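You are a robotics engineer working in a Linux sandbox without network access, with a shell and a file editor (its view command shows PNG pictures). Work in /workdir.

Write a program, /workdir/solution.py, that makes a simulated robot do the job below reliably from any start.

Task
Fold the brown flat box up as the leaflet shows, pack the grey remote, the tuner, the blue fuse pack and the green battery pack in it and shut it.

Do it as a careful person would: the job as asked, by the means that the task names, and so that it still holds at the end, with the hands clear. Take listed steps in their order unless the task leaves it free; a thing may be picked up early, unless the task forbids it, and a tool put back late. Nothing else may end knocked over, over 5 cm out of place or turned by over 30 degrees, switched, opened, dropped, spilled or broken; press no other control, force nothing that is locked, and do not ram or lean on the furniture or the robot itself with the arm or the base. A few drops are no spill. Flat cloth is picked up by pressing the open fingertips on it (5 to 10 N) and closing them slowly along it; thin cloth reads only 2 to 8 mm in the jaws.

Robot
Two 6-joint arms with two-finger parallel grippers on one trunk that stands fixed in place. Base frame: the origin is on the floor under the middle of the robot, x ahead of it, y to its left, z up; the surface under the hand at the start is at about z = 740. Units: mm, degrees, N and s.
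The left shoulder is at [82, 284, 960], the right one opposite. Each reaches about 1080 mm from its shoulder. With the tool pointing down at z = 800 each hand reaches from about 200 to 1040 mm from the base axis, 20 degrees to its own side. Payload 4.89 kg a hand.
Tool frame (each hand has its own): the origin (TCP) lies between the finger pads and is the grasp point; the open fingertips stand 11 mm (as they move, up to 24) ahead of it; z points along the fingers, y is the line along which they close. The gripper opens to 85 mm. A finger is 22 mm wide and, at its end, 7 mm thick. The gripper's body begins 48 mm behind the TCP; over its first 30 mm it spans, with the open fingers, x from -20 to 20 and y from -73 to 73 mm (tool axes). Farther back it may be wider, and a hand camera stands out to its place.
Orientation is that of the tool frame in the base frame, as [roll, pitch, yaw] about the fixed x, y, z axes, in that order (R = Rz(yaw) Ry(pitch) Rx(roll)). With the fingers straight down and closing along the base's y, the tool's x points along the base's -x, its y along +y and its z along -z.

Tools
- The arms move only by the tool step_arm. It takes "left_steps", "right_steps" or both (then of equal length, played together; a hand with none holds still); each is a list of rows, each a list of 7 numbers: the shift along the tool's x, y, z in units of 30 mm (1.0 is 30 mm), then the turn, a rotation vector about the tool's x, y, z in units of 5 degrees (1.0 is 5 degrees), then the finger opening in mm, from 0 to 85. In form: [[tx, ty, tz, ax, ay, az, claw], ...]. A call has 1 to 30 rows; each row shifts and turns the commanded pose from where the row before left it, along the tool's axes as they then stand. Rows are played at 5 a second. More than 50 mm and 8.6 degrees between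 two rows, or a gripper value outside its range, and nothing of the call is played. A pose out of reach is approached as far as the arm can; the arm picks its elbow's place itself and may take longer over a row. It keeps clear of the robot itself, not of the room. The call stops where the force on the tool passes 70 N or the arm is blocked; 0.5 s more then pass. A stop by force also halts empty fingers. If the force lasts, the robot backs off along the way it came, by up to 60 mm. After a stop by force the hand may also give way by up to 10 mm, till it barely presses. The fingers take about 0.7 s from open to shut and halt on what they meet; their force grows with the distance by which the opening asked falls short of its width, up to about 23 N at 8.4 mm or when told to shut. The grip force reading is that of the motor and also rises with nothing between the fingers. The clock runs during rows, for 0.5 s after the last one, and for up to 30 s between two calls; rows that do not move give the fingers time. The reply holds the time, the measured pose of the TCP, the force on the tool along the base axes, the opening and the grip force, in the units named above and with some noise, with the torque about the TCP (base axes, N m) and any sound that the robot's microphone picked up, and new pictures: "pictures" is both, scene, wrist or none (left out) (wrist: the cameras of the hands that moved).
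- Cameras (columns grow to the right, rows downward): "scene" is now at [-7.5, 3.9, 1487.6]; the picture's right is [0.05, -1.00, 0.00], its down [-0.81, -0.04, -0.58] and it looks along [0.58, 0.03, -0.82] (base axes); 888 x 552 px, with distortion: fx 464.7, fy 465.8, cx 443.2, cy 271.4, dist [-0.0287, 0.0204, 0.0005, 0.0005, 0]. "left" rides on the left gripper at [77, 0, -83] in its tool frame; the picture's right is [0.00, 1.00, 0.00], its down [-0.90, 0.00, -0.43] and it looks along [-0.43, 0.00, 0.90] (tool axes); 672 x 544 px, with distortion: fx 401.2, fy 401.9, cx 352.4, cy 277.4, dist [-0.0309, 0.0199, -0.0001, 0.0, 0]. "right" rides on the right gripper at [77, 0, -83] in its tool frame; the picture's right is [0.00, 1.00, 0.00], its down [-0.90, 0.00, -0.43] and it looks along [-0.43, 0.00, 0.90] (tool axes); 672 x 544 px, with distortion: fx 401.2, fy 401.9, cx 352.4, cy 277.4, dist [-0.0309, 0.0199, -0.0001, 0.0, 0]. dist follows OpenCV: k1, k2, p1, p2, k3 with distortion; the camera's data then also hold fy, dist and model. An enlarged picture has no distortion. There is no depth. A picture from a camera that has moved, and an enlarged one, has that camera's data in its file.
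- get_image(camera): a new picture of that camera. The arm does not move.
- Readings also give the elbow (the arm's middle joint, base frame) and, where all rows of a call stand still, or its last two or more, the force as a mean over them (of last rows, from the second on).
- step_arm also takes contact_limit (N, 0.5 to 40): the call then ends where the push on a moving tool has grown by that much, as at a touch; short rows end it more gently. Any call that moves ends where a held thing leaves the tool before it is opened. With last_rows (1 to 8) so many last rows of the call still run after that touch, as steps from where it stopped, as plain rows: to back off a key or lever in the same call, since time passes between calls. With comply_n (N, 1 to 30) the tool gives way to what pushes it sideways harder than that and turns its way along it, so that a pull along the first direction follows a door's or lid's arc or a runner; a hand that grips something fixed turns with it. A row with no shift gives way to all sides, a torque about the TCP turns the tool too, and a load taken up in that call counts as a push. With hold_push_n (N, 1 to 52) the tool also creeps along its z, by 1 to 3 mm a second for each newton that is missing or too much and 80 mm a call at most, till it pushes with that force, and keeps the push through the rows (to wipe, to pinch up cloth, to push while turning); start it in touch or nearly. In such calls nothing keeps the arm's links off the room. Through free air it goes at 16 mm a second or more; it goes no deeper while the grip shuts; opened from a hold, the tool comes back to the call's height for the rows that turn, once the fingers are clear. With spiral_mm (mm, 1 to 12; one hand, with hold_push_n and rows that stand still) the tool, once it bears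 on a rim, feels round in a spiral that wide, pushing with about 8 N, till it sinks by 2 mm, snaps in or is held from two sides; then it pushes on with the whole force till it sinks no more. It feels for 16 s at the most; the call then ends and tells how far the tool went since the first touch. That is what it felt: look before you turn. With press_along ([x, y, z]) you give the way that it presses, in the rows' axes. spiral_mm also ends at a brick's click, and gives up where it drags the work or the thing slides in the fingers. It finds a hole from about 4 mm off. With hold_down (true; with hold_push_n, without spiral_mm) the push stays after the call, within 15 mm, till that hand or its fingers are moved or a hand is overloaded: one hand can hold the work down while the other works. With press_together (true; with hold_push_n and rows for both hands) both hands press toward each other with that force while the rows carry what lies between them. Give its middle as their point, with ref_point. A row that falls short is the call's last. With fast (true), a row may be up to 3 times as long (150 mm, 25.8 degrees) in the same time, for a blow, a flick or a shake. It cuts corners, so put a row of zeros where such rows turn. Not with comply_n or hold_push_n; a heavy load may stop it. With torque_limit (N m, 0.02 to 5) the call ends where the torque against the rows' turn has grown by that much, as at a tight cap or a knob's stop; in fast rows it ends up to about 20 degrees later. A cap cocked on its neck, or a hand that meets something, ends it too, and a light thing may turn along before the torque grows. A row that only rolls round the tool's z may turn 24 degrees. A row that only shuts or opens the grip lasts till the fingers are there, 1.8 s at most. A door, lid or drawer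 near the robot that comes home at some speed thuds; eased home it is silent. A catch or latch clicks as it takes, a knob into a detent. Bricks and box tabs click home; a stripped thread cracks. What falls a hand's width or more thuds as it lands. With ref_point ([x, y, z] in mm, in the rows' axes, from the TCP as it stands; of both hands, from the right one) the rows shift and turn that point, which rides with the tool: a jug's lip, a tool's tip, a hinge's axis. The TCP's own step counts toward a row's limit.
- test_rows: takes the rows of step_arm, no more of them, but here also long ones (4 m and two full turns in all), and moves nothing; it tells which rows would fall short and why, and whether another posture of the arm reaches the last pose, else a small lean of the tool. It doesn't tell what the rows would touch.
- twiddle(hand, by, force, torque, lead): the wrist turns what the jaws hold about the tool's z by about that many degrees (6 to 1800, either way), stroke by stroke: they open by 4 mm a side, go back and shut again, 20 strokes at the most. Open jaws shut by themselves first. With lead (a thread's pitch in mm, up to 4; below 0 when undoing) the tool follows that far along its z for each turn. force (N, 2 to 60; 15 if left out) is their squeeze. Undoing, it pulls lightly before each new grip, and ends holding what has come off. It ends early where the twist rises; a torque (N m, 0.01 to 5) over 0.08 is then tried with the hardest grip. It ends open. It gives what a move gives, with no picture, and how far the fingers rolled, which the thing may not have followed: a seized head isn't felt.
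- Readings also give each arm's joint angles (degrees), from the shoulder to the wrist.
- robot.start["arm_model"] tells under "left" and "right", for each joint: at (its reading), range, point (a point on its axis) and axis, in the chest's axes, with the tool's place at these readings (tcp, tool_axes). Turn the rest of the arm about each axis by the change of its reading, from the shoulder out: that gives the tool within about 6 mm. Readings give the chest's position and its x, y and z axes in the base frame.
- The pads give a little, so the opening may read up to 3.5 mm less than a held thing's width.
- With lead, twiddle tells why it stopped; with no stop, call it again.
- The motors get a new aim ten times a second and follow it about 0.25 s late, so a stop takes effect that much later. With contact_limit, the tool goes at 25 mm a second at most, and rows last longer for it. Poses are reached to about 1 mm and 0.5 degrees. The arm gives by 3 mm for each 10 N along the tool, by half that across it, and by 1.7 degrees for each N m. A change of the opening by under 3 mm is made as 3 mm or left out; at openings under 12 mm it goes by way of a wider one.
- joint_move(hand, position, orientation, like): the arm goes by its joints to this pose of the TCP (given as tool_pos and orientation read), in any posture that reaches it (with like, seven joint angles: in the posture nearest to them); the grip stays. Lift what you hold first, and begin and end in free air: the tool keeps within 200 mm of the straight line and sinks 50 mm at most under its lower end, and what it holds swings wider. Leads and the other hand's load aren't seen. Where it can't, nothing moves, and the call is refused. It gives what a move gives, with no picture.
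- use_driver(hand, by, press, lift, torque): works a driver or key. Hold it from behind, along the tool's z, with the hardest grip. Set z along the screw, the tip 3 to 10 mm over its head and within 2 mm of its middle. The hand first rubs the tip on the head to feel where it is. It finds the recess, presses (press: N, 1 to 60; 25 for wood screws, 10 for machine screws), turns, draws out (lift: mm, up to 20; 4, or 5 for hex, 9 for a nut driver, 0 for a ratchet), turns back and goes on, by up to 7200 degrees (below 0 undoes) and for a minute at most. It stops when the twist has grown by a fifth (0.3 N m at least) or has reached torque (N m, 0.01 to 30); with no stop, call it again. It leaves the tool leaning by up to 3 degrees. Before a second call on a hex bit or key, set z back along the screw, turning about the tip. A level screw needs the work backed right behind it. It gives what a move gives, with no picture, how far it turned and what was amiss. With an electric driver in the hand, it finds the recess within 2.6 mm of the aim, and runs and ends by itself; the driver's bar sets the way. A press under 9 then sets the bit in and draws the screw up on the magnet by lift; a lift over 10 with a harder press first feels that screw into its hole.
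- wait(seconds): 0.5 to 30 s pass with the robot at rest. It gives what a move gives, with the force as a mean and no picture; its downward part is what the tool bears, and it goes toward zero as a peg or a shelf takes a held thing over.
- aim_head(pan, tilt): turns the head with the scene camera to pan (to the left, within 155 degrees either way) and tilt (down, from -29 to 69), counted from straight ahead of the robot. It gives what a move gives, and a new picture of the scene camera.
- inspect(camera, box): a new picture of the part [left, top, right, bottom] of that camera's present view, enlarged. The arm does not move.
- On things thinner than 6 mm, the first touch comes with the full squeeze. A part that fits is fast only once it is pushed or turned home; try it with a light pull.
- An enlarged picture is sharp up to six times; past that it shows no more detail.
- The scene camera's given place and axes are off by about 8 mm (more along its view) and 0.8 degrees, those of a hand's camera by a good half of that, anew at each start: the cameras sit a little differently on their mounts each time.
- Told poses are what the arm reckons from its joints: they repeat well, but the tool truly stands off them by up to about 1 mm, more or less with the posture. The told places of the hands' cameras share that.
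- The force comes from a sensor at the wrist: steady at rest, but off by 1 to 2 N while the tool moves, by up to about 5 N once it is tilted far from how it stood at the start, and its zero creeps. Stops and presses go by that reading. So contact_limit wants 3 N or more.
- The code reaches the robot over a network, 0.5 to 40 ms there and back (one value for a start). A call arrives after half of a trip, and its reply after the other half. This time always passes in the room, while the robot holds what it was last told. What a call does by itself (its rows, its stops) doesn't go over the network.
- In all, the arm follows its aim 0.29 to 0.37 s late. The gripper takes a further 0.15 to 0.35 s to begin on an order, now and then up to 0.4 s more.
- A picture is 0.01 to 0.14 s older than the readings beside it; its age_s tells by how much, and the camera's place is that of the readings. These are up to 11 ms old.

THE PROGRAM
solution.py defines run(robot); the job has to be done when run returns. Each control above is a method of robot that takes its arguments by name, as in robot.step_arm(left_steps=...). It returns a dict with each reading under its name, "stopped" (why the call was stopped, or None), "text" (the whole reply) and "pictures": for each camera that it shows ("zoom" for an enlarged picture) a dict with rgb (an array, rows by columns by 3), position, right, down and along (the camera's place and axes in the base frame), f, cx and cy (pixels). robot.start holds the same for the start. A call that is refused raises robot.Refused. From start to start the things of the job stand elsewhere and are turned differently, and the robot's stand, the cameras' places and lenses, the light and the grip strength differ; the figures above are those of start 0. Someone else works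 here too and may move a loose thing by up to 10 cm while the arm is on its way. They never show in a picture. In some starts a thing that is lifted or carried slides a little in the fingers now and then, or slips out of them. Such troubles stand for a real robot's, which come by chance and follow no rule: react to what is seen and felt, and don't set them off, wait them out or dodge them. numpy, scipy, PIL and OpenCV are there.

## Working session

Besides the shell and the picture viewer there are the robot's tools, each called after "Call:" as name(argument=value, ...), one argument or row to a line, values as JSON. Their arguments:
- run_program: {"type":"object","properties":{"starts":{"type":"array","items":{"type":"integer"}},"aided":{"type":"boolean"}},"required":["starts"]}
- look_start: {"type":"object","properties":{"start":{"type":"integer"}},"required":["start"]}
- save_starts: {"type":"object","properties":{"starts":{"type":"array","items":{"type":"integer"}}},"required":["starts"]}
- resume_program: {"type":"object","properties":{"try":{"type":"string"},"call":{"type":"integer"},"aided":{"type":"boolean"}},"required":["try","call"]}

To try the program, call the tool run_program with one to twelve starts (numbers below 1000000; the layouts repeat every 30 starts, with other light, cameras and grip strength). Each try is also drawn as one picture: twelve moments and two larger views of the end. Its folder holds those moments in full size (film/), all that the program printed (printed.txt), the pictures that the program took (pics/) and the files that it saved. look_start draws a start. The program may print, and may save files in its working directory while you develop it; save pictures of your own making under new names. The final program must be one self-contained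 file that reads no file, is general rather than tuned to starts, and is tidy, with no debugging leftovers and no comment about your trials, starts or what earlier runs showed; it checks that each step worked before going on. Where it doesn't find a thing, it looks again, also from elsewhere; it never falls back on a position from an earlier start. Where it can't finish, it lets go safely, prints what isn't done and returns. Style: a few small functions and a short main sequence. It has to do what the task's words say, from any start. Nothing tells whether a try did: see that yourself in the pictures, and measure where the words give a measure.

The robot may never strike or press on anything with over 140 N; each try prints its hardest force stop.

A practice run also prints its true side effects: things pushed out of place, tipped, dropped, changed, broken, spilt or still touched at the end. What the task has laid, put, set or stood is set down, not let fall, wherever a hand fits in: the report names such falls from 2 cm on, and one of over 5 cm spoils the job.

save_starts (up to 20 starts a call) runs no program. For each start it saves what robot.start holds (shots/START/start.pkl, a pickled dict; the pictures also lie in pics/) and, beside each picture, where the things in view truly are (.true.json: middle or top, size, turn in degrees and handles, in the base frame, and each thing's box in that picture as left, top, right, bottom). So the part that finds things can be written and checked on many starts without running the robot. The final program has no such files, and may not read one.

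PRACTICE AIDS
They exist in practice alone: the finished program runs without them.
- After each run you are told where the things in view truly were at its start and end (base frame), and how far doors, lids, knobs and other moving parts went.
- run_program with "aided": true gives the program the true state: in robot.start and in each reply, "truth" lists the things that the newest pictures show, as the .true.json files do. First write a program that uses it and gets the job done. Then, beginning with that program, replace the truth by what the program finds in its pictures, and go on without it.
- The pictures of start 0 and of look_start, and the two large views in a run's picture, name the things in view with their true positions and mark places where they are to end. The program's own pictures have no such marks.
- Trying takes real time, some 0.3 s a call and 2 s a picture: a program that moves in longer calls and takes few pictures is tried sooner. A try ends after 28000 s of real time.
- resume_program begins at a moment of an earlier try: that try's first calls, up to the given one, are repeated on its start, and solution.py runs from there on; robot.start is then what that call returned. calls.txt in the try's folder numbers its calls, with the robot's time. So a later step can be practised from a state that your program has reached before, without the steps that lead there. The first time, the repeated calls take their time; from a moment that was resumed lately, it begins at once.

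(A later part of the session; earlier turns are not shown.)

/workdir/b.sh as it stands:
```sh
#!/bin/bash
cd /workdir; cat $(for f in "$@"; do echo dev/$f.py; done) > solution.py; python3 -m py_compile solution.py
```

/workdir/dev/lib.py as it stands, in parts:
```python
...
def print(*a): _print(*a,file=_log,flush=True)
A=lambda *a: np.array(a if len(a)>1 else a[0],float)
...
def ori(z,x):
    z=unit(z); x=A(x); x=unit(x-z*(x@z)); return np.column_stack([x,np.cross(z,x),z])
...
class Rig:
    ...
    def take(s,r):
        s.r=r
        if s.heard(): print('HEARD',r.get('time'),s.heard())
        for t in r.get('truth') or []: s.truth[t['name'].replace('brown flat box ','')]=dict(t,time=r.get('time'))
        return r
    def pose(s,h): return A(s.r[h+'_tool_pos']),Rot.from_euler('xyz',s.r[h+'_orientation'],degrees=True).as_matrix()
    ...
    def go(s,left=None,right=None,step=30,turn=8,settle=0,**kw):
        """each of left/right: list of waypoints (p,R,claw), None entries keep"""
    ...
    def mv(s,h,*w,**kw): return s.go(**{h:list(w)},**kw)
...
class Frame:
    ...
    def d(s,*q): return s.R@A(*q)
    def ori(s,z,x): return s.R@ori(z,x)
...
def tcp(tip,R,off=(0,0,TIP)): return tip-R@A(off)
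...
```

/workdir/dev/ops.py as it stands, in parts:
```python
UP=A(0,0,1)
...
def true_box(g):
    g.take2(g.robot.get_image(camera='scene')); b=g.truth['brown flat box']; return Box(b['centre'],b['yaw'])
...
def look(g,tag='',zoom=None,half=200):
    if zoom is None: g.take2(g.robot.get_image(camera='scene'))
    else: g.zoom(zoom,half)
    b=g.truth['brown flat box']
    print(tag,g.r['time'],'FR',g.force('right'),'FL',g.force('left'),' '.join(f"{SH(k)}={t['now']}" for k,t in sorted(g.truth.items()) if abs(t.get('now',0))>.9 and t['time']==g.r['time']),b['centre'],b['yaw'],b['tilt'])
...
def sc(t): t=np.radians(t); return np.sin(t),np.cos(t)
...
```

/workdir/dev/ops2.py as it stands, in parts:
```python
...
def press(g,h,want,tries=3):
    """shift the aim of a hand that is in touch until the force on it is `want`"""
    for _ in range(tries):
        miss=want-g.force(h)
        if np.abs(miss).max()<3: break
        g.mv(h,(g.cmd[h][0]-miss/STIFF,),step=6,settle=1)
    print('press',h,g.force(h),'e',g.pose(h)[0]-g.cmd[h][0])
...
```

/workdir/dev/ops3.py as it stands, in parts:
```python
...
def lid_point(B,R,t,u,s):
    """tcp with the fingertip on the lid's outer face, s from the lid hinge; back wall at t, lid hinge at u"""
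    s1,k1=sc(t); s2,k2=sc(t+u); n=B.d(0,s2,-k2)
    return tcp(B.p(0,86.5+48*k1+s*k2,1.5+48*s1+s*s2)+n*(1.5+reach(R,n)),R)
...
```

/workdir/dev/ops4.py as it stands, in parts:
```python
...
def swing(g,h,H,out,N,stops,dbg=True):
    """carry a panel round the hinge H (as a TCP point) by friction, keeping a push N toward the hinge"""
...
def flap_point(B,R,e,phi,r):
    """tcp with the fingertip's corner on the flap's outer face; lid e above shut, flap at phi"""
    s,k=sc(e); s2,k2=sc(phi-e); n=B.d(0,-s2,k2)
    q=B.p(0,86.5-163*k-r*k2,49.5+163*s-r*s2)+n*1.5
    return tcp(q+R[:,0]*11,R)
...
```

View /workdir/pics/s.png

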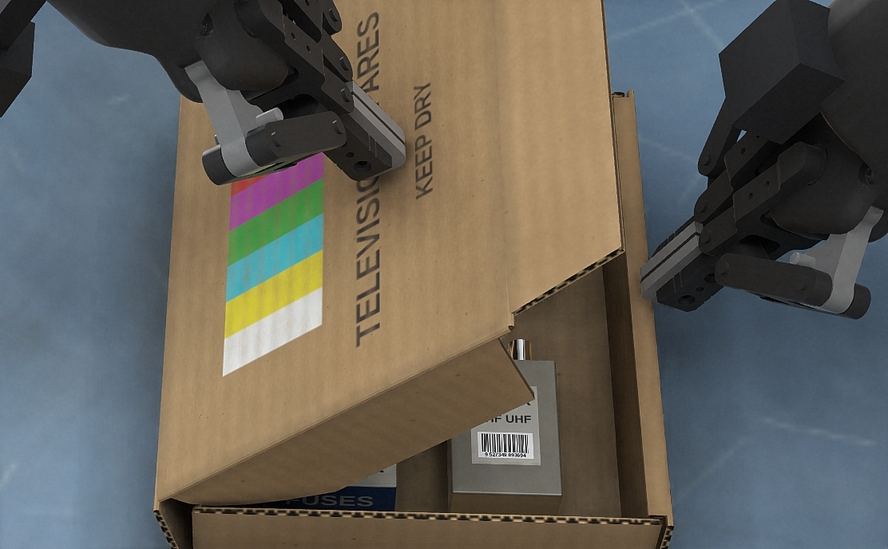

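```bash
cd /workdir; grep -n " 483\.7\| 47[0-9]\." runs/035_start0/calls.txt; cat >> dev/ops4.py <<'EOF'
def lid_down(g,B):
    F,L=B.F,B.L
    RH=B.ori([0,0.55,-1],[0,-1,0]); RY=B.ori([0,0,-1],[0,1,0]); out=B.d(0,1,0)
    lean=lambda a: B.ori([0,-sc(a)[0],-sc(a)[1]],[0,1,0])
    p=tcp(B.p(0,-90,50),RH)
    g.go(**{F:(p+UP*60,RH,0),L:(tcp(B.p(0,350,110),RY),RY,0)}); g.mv(F,(p+UP*8,)); g.mv(F,(p-UP*4,),step=4,settle=1); press(g,F,UP*25-out*3); look(g,'held')
    e=tcp(B.p(0,299.1+11,1.5),RY); g.mv(L,(e+out*38+UP*20,),(e+out*38,),(e+out*20,),(e+out*10,),(e+out*3,),settle=1); look(g,'at')
    swing(g,L,tcp(B.p(0,86.5+11,1.5),RY),out,8,(8,18))
    def side(t,a,d): R=lean(a); s,k=sc(t); return (tcp(B.p(0,86.5+212*k,1.5+212*s)+R[:,0]*11+R[:,2]*d,R),R)
    for q in ((21,12,1),(24,24,2),(28,34,5),(35,34,11),(45,34,19),(55,34,26)):
        g.mv(L,side(*q),step=12,turn=6); look(g,f'{q}',B.p(0,260,100) if q[0] in (24,35) else None,110)
    g.mv(L,*[(lid_point(B,lean(34),t,0,s),) for t,s in ((62,130),(70,122),(77,115),(84,110),(90,105))],step=15); look(g,'up')
    g.mv(L,*[(lid_point(B,lean(34),90,u,105),) for u in range(10,66,5)],contact_limit=8); look(g,'ajar',B.p(0,-20,50),170)
def tuck_flap(g,B):
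    F,L=B.F,B.L; out=B.d(0,1,0)
    lean=lambda a: B.ori([0,sc(a)[0],-sc(a)[1]],[0,-1,0]); RL=g.cmd[L][1]
    p=g.pose(F)[0]; R=lean(22)
    g.mv(F,(p-out*12+UP*5,),(p-out*45+UP*10,),(p-out*50+UP*70,R),(flap_point(B,R,32,40,24),),(flap_point(B,R,25,54,21),),step=15,settle=1); look(g,'on flap',B.p(0,-40,80),130)
    p=g.cmd[L][0]; stop=tcp(B.p(0,88,36)+RL[:,0]*11,RL)
    g.mv(L,(p+UP*15+out*12,),(A(*(stop+out*30)[:2],p[2]+15),),(stop+out*15,),(stop+out*3,),(stop,),settle=1); look(g,'stop',B.p(0,20,60),170)
    R=lean(12)
    g.mv(F,*[(flap_point(B,lean(a),e,ph,20),lean(a)) for e,ph,a in ((24,64,20),(23,75,17),(22,86,14),(21,97,12),(20,108,12))],step=5,settle=1); look(g,'bent',B.p(0,-40,80),130)
    for _ in range(3):
        miss=(flap_point(B,R,20,108,20)-g.pose(F)[0]+g.pose(L)[0]-stop)@out; print('miss',miss)
        if miss<1: break
        g.mv(F,(g.cmd[F][0]+out*miss,),settle=1); look(g,'bent')
    o=g.cmd[F][0]-flap_point(B,R,20,108,20)
    for e in (17,14,12,9.5):
        g.mv(F,(flap_point(B,R,e,108-(20-e)*.5,20)+o,),step=4,settle=1); look(g,f'e{e}',B.p(0,-40,80) if e<10 else None,130)
    p=g.cmd[F][0]; g.mv(F,(p-out*8,),(p-out*20+UP*2,),step=4,settle=3); look(g,'let go',B.p(0,-40,80),130)
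    top=lambda u:(lid_point(B,R,90,u,140),)
    g.mv(F,(p-out*20+UP*45,),top(74),top(80)); g.mv(F,top(84),top(88),top(90.5),step=4,settle=2); look(g,'down',B.p(0,-20,50),150)
    g.go(**{L:[(g.cmd[L][0]+out*10,),(g.cmd[L][0]+UP*60+out*120,)],F:[(g.cmd[F][0]+UP*15,),(g.cmd[F][0]+UP*70-out*140,)]})
    for _ in range(3): g.take(g.robot.wait(seconds=8)); look(g,'end',B.p(0,0,30),170)
EOF
cat > dev/e12.py <<'EOF'
def run(robot):
    g=Rig(robot); B=true_box(g); lid_down(g,B)
    if g.truth['lid flap']['now']>35: tuck_flap(g,true_box(g))
EOF
./b.sh lib ops ops2 ops3 ops4 e12
```

```text
297:297 471.7 s step_arm
298:298 473.0 s step_arm
299:299 474.6 s step_arm
300:300 474.6 s get_image
301:301 474.7 s get_image
302:302 477.7 s step_arm
303:303 478.8 s step_arm
307:307 483.7 s step_arm
308:308 483.7 s get_image
```

```bash
cd /workdir && ls && cat dev/lib.py dev/ops.py
```

```text
__pycache__
b.sh
dev
geo.py
l.sh
l2.sh
pics
runs
sheet.py
shots
solution.py
start0
util.py
import numpy as np, cv2, json, time
from scipy.spatial.transform import Rotation as Rot
np.set_printoptions(precision=1,suppress=True,linewidth=160)
_log=open('log.txt','w'); _print=print
def print(*a): _print(*a,file=_log,flush=True)
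A=lambda *a: np.array(a if len(a)>1 else a[0],float)
unit=lambda v: A(v)/np.linalg.norm(v)
def rot(axis,deg): return Rot.from_rotvec(unit(axis)*np.radians(deg)).as_matrix()
def ori(z,x):
    z=unit(z); x=A(x); x=unit(x-z*(x@z)); return np.column_stack([x,np.cross(z,x),z])
DOWN=ori([0,0,-1],[-1,0,0])
HANDS=('left','right')
class Rig:
    def __init__(s,robot):
        s.robot=robot; s.cmd={}; s.truth={}; s.take(robot.start)
        for h in HANDS: s.cmd[h]=(*s.pose(h),min(85,s.r[h+'_finger_gap']))
    def take(s,r):
        s.r=r
        if s.heard(): print('HEARD',r.get('time'),s.heard())
        for t in r.get('truth') or []: s.truth[t['name'].replace('brown flat box ','')]=dict(t,time=r.get('time'))
        return r
    def pose(s,h): return A(s.r[h+'_tool_pos']),Rot.from_euler('xyz',s.r[h+'_orientation'],degrees=True).as_matrix()
    def force(s,h): return A(s.r[h+'_force'])
    def sync(s,h): s.cmd[h]=(*s.pose(h),s.cmd[h][2])
    def go(s,left=None,right=None,step=30,turn=8,settle=0,**kw):
        """each of left/right: list of waypoints (p,R,claw), None entries keep"""
        way={h:(w if isinstance(w,list) else [w]) for h,w in (('left',left),('right',right)) if w is not None}
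        rows={h:[] for h in way}; poses={h:[] for h in way}; cur={h:s.cmd[h] for h in way}
        for i in range(max(len(w) for w in way.values())):
            tgt={}; n=1
            for h,w in way.items():
                t=w[min(i,len(w)-1)]; t=tuple(t)+(None,)*(3-len(t))
                t=tuple(c if v is None else v for v,c in zip(t,cur[h])); tgt[h]=t
                n=max(n,int(np.ceil(np.linalg.norm(t[0]-cur[h][0])/step-1e-6)),int(np.ceil(np.degrees(Rot.from_matrix(cur[h][1].T@t[1]).magnitude())/turn-1e-6)))
            for h in way:
                p0,R0,c0=cur[h]; p1,R1,c1=tgt[h]; rv=Rot.from_matrix(R0.T@R1).as_rotvec()/n
                for k in range(n):
                    R=R0@Rot.from_rotvec(rv*k).as_matrix()
                    rows[h].append([*map(float,R.T@(p1-p0)/n/30),*map(float,np.degrees(rv)/5),float(c1)])
                    poses[h].append((p0+(p1-p0)*(k+1)/n,R@Rot.from_rotvec(rv).as_matrix(),c1))
                cur[h]=tgt[h]
        for h in way:
            for k in range(settle): rows[h].append([0]*6+[float(cur[h][2])]); poses[h].append(cur[h])
        N=len(next(iter(rows.values()))); pics=kw.pop('pictures',None)
        for a in range(0,N,30):
            k=dict(kw)
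            if pics and a+30>=N: k['pictures']=pics
            r=s.take(s.robot.step_arm(**{h+'_steps':rows[h][a:a+30] for h in way},**k))
            for h in way: s.cmd[h]=poses[h][min(a+30,N)-1]
            if r['stopped'] or 'hold_push_n' in kw or 'comply_n' in kw:
                for h in (HANDS if r['stopped'] else way): s.sync(h)
            if r['stopped']:
                if 'contact_limit' not in kw: print('STOP',r['stopped'][:70])
                break
        return r
    def mv(s,h,*w,**kw): return s.go(**{h:list(w)},**kw)
    def insist(s,h,w,**kw):
        for _ in range(4):
            r=s.mv(h,w,**kw)
            if not r['stopped']: break
    def heard(s): return [l for l in s.r['text'].split('\n') if 'click' in l or 'thud' in l or 'crack' in l]
    def show(s,tag='',hands=HANDS):
        print(f"[{tag}] t={s.r['time']}",*[f"{h[0].upper()} p={s.pose(h)[0]} e={s.pose(h)[0]-s.cmd[h][0]} F={s.force(h)} gap={s.r[h+'_finger_gap']}" for h in hands],s.r['stopped'] or '',*[l for l in s.r['text'].split('\n') if 'sound' in l or 'hear' in l])
    def zoom(s,pt,half=150,cam='scene'):
        c=s.take2(s.robot.get_image(camera=cam))['pictures'][cam]
        d=A(pt)-c['position']; z=d@c['along']; u=c['cx']+c['f']*(d@c['right'])/z; v=c['cy']+c['f']*(d@c['down'])/z
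        w=c['f']*half/z; H,W=c['rgb'].shape[:2]
        box=[int(max(0,u-w)),int(max(0,v-w*H/W)),int(min(W,u+w)),int(min(H,v+w*H/W))]
        return s.take2(s.robot.inspect(camera=cam,box=box))
    def take2(s,r):
        for t in r.get('truth') or []: s.truth[t['name'].replace('brown flat box ','')]=dict(t,time=s.r.get('time'))
        return r
    def angles(s,tag=''):
        print(f'<{tag}>',{k:t['now'] for k,t in s.truth.items() if 'now' in t and t['time']==s.r['time'] and abs(t['now'])>0.5},[(t['centre'],t['yaw'],t['tilt']) for k,t in s.truth.items() if k=='brown flat box'])
class Frame:
    def __init__(s,c,yaw,z=740): s.o=A(c[0],c[1],z); s.yaw=yaw; s.R=rot([0,0,1],yaw)
    def p(s,*q): return s.o+s.R@A(*q)
    def d(s,*q): return s.R@A(*q)
    def ori(s,z,x): return s.R@ori(z,x)
    def inv(s,p): return s.R.T@(A(p)-s.o)
def true_frame(g):
    b=g.truth['brown flat box']; return Frame(b['centre'],b['yaw'])

TIP=23.6
def tcp(tip,R,off=(0,0,TIP)): return tip-R@A(off)
def hold(g,h,tip,R,N=20,claw=0):
    g.mv(h,(tcp(tip+A(0,0,6),R),R,claw))
    ax=R.T@A(0,0,-1)
    r=g.take(g.robot.step_arm(**{h+'_steps':[[0]*6+[claw]]*8},hold_push_n=N,hold_down=True,press_along=[float(v) for v in ax])); g.sync(h); return r
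UP=A(0,0,1)
class Box:
    """X away from the robot, Y toward the lid, Z up from the table"""
    def __init__(s,c,yaw,z=740):
        s.o=A(c[0],c[1],z); R=rot(UP,yaw); s.flip=R[0,0]<0
        s.R=R@np.diag([-1 if s.flip else 1,1,1]); s.F,s.L=('left','right') if s.flip else ('right','left')
    def p(s,*q): return s.o+s.R@A(*q)
    def d(s,*q): return s.R@A(*q)
    def ori(s,z,x): return ori(s.d(z),s.d(x))
    def inv(s,p): return s.R.T@(A(p)-s.o)
def true_box(g):
    g.take2(g.robot.get_image(camera='scene')); b=g.truth['brown flat box']; return Box(b['centre'],b['yaw'])
SH=lambda k:''.join(w[0].upper() if w in('left','right') else w[:2] for w in k.split())
def look(g,tag='',zoom=None,half=200):
    if zoom is None: g.take2(g.robot.get_image(camera='scene'))
    else: g.zoom(zoom,half)
    b=g.truth['brown flat box']
    print(tag,g.r['time'],'FR',g.force('right'),'FL',g.force('left'),' '.join(f"{SH(k)}={t['now']}" for k,t in sorted(g.truth.items()) if abs(t.get('now',0))>.9 and t['time']==g.r['time']),b['centre'],b['yaw'],b['tilt'])
def reach(R,n): return 11*abs(R[:,0]@n)+7*abs(R[:,1]@n)
def sc(t): t=np.radians(t); return np.sin(t),np.cos(t)
def lift_hand(g,h,z=900):
    p=g.cmd[h][0]; g.mv(h,(p+A(0,0,20),),(A(p[0],p[1],max(z,p[2]+25)),),settle=1); g.sync(h)
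def edge_lift(g,h,hinge,out,L,R,N=15,top=60):
    """hinge: point at table level"""
    w=reach(R,out); probe=tcp(hinge+out*min(0,L-60)+out*max(0,L-60)+UP*3,R)
    g.mv(h,(probe+UP*70,R,0),(probe+UP*6,),settle=1); g.sync(h); g.mv(h,(probe-UP*4,),step=3,contact_limit=3)
    z=g.pose(h)[0][2]-3; edge=tcp(hinge+out*(L+w),R); print('card top',z+3-TIP); edge[2]=z+.5
    g.mv(h,(g.cmd[h][0]+UP*6,),(edge+out*6+UP*8,),(edge+out*6+UP*2,),(edge+out*6,),(edge+out*2,),(edge-out*3,),settle=1)
    f=g.force(h)@out; p0=g.pose(h)[0]; c=(p0-g.cmd[h][0])@out+(N-f)/2.8
    print('edge',(p0-edge)@out,'z',p0[2]-z,'f',g.force(h),'c',c); p0[2]=edge[2]
    def at(t,c): s,k=sc(t); return p0+out*((L-c)*k-L)+UP*(L-c)*s
    g.mv(h,(at(0,c),),(at(0,c),),*[(at(t,c*min(1,(110-t)/65)),) for t in [*range(3,30,3),*range(30,top+1,5)]]); print('lifted',g.force(h))
    g.mv(h,(at(top,-8),),(at(top,-8)+out*(L*(1-sc(top)[1])+8),))
def sweep(g,h,hinge,out,up,R,r,angles,thick=1.5,**kw):
    """fingertip (vertical tool) pushes a panel, horizontal hinge"""
    w=reach(R,out); P=[]
    for t in angles:
        s,k=sc(t); q=hinge+out*(r*k+thick*s)+up*(r*s-thick*k); P.append((tcp(q+out*w,R),R))
    return g.mv(h,*P,**kw)
def over_fold(g,h,hinge,out,L,R,top,r=None,back=85,settle=2,wait=0):
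    r=r or L-10; H=hinge+UP*1.5; w=reach(R,out)
    g.mv(h,(tcp(hinge+out*(L+w+4)+UP*8,R),))
    sweep(g,h,H,out,UP,R,r,[*range(20,top,6),top],settle=settle); wait and g.take(g.robot.wait(seconds=wait)); print('top',top,g.force(h))
    sweep(g,h,H,out,UP,R,r,range(top-10,top-back-1,-10))
def ear_path(B,sx,sy,R,angles,r=38,z=15):
    P=[]
    for t in angles:
        s,k=sc(t); e=B.d(-sx*s,sy*k,0); n=B.d(sx*k,sy*s,0)
        P.append((tcp(B.p(sx*101.5,sy*83.2,z)+e*r+n*(1.5+reach(R,n)),R),R,0))
    return P

def ext(w): return TIP-(56.94-np.sqrt(57.15**2-(w/2-4.9)**2))*.906
def fold_ear(g,B,h,sx,sy,R,top=150):
    P=ear_path(B,sx,sy,R,[-40]); g.mv(h,(P[0][0]+UP*60,R,0),P[0])
    g.mv(h,*ear_path(B,sx,sy,R,[*range(-40,top,10),top]),settle=2)
    P=ear_path(B,sx,sy,R,range(top,30,-15)); g.mv(h,*P,(P[-1][0]+UP*60,))
def roll_pose(B,P,w,tau,X=0):
    s,k=sc(tau); R=B.ori([0,s,-k],[-1,0,0]); e=B.d(0,k,s)
    return (B.p(X,-86.5+P[0],P[1])-e*w/2-R[:,2]*ext(w),R,w)
def roll_point(al,tau,r=33):
    s,k=sc(al); s2,k2=sc(al/2); st,kt=sc(tau)
    C=A(7*s2+r*s-1.5*k,49.5+7*k2+r*k+1.5*s)
    return C-7*A(kt,st) if al+tau<90 else C

def roll(g,B,dbg=False):
    F=B.F; tau=30; w=47; st,kt=sc(tau)
    def raise_pose(t,r=86):
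        s,k=sc(t); return roll_pose(B,A(-r*k-1.5*s,1.5+r*s-1.5*k)-7*A(kt,st),w,tau)
    p=roll_pose(B,A(-100,45),w,tau)
    g.mv(F,(p[0]+UP*70,p[1],w),p,*[raise_pose(t) for t in range(41,91,7)])
    if dbg: look(g,'raised',B.p(0,-80,40),150)
    g.mv(F,*[roll_pose(B,roll_point(a,tau),w,tau) for a in range(10,91,10)])
    if dbg: look(g,'90',B.p(0,-80,40),150)
    for a,tau in ((105,26),(120,22),(135,17),(150,12),(160,8),(170,4),(180,0)):
        P=roll_point(a,tau); w1=(P[0]+2.5)/sc(tau)[1]
        if a==180: w1=8
        q=roll_pose(B,P,w1,tau)
        g.mv(F,(q[0],q[1],w),step=5,turn=3); g.mv(F,(None,None,w1)); w=w1
        if dbg: look(g,f'a{a} w={w1:.1f} gap={g.r[F+"_finger_gap"]} {[l for l in g.r["text"].split(chr(10)) if "click" in l]}')
```

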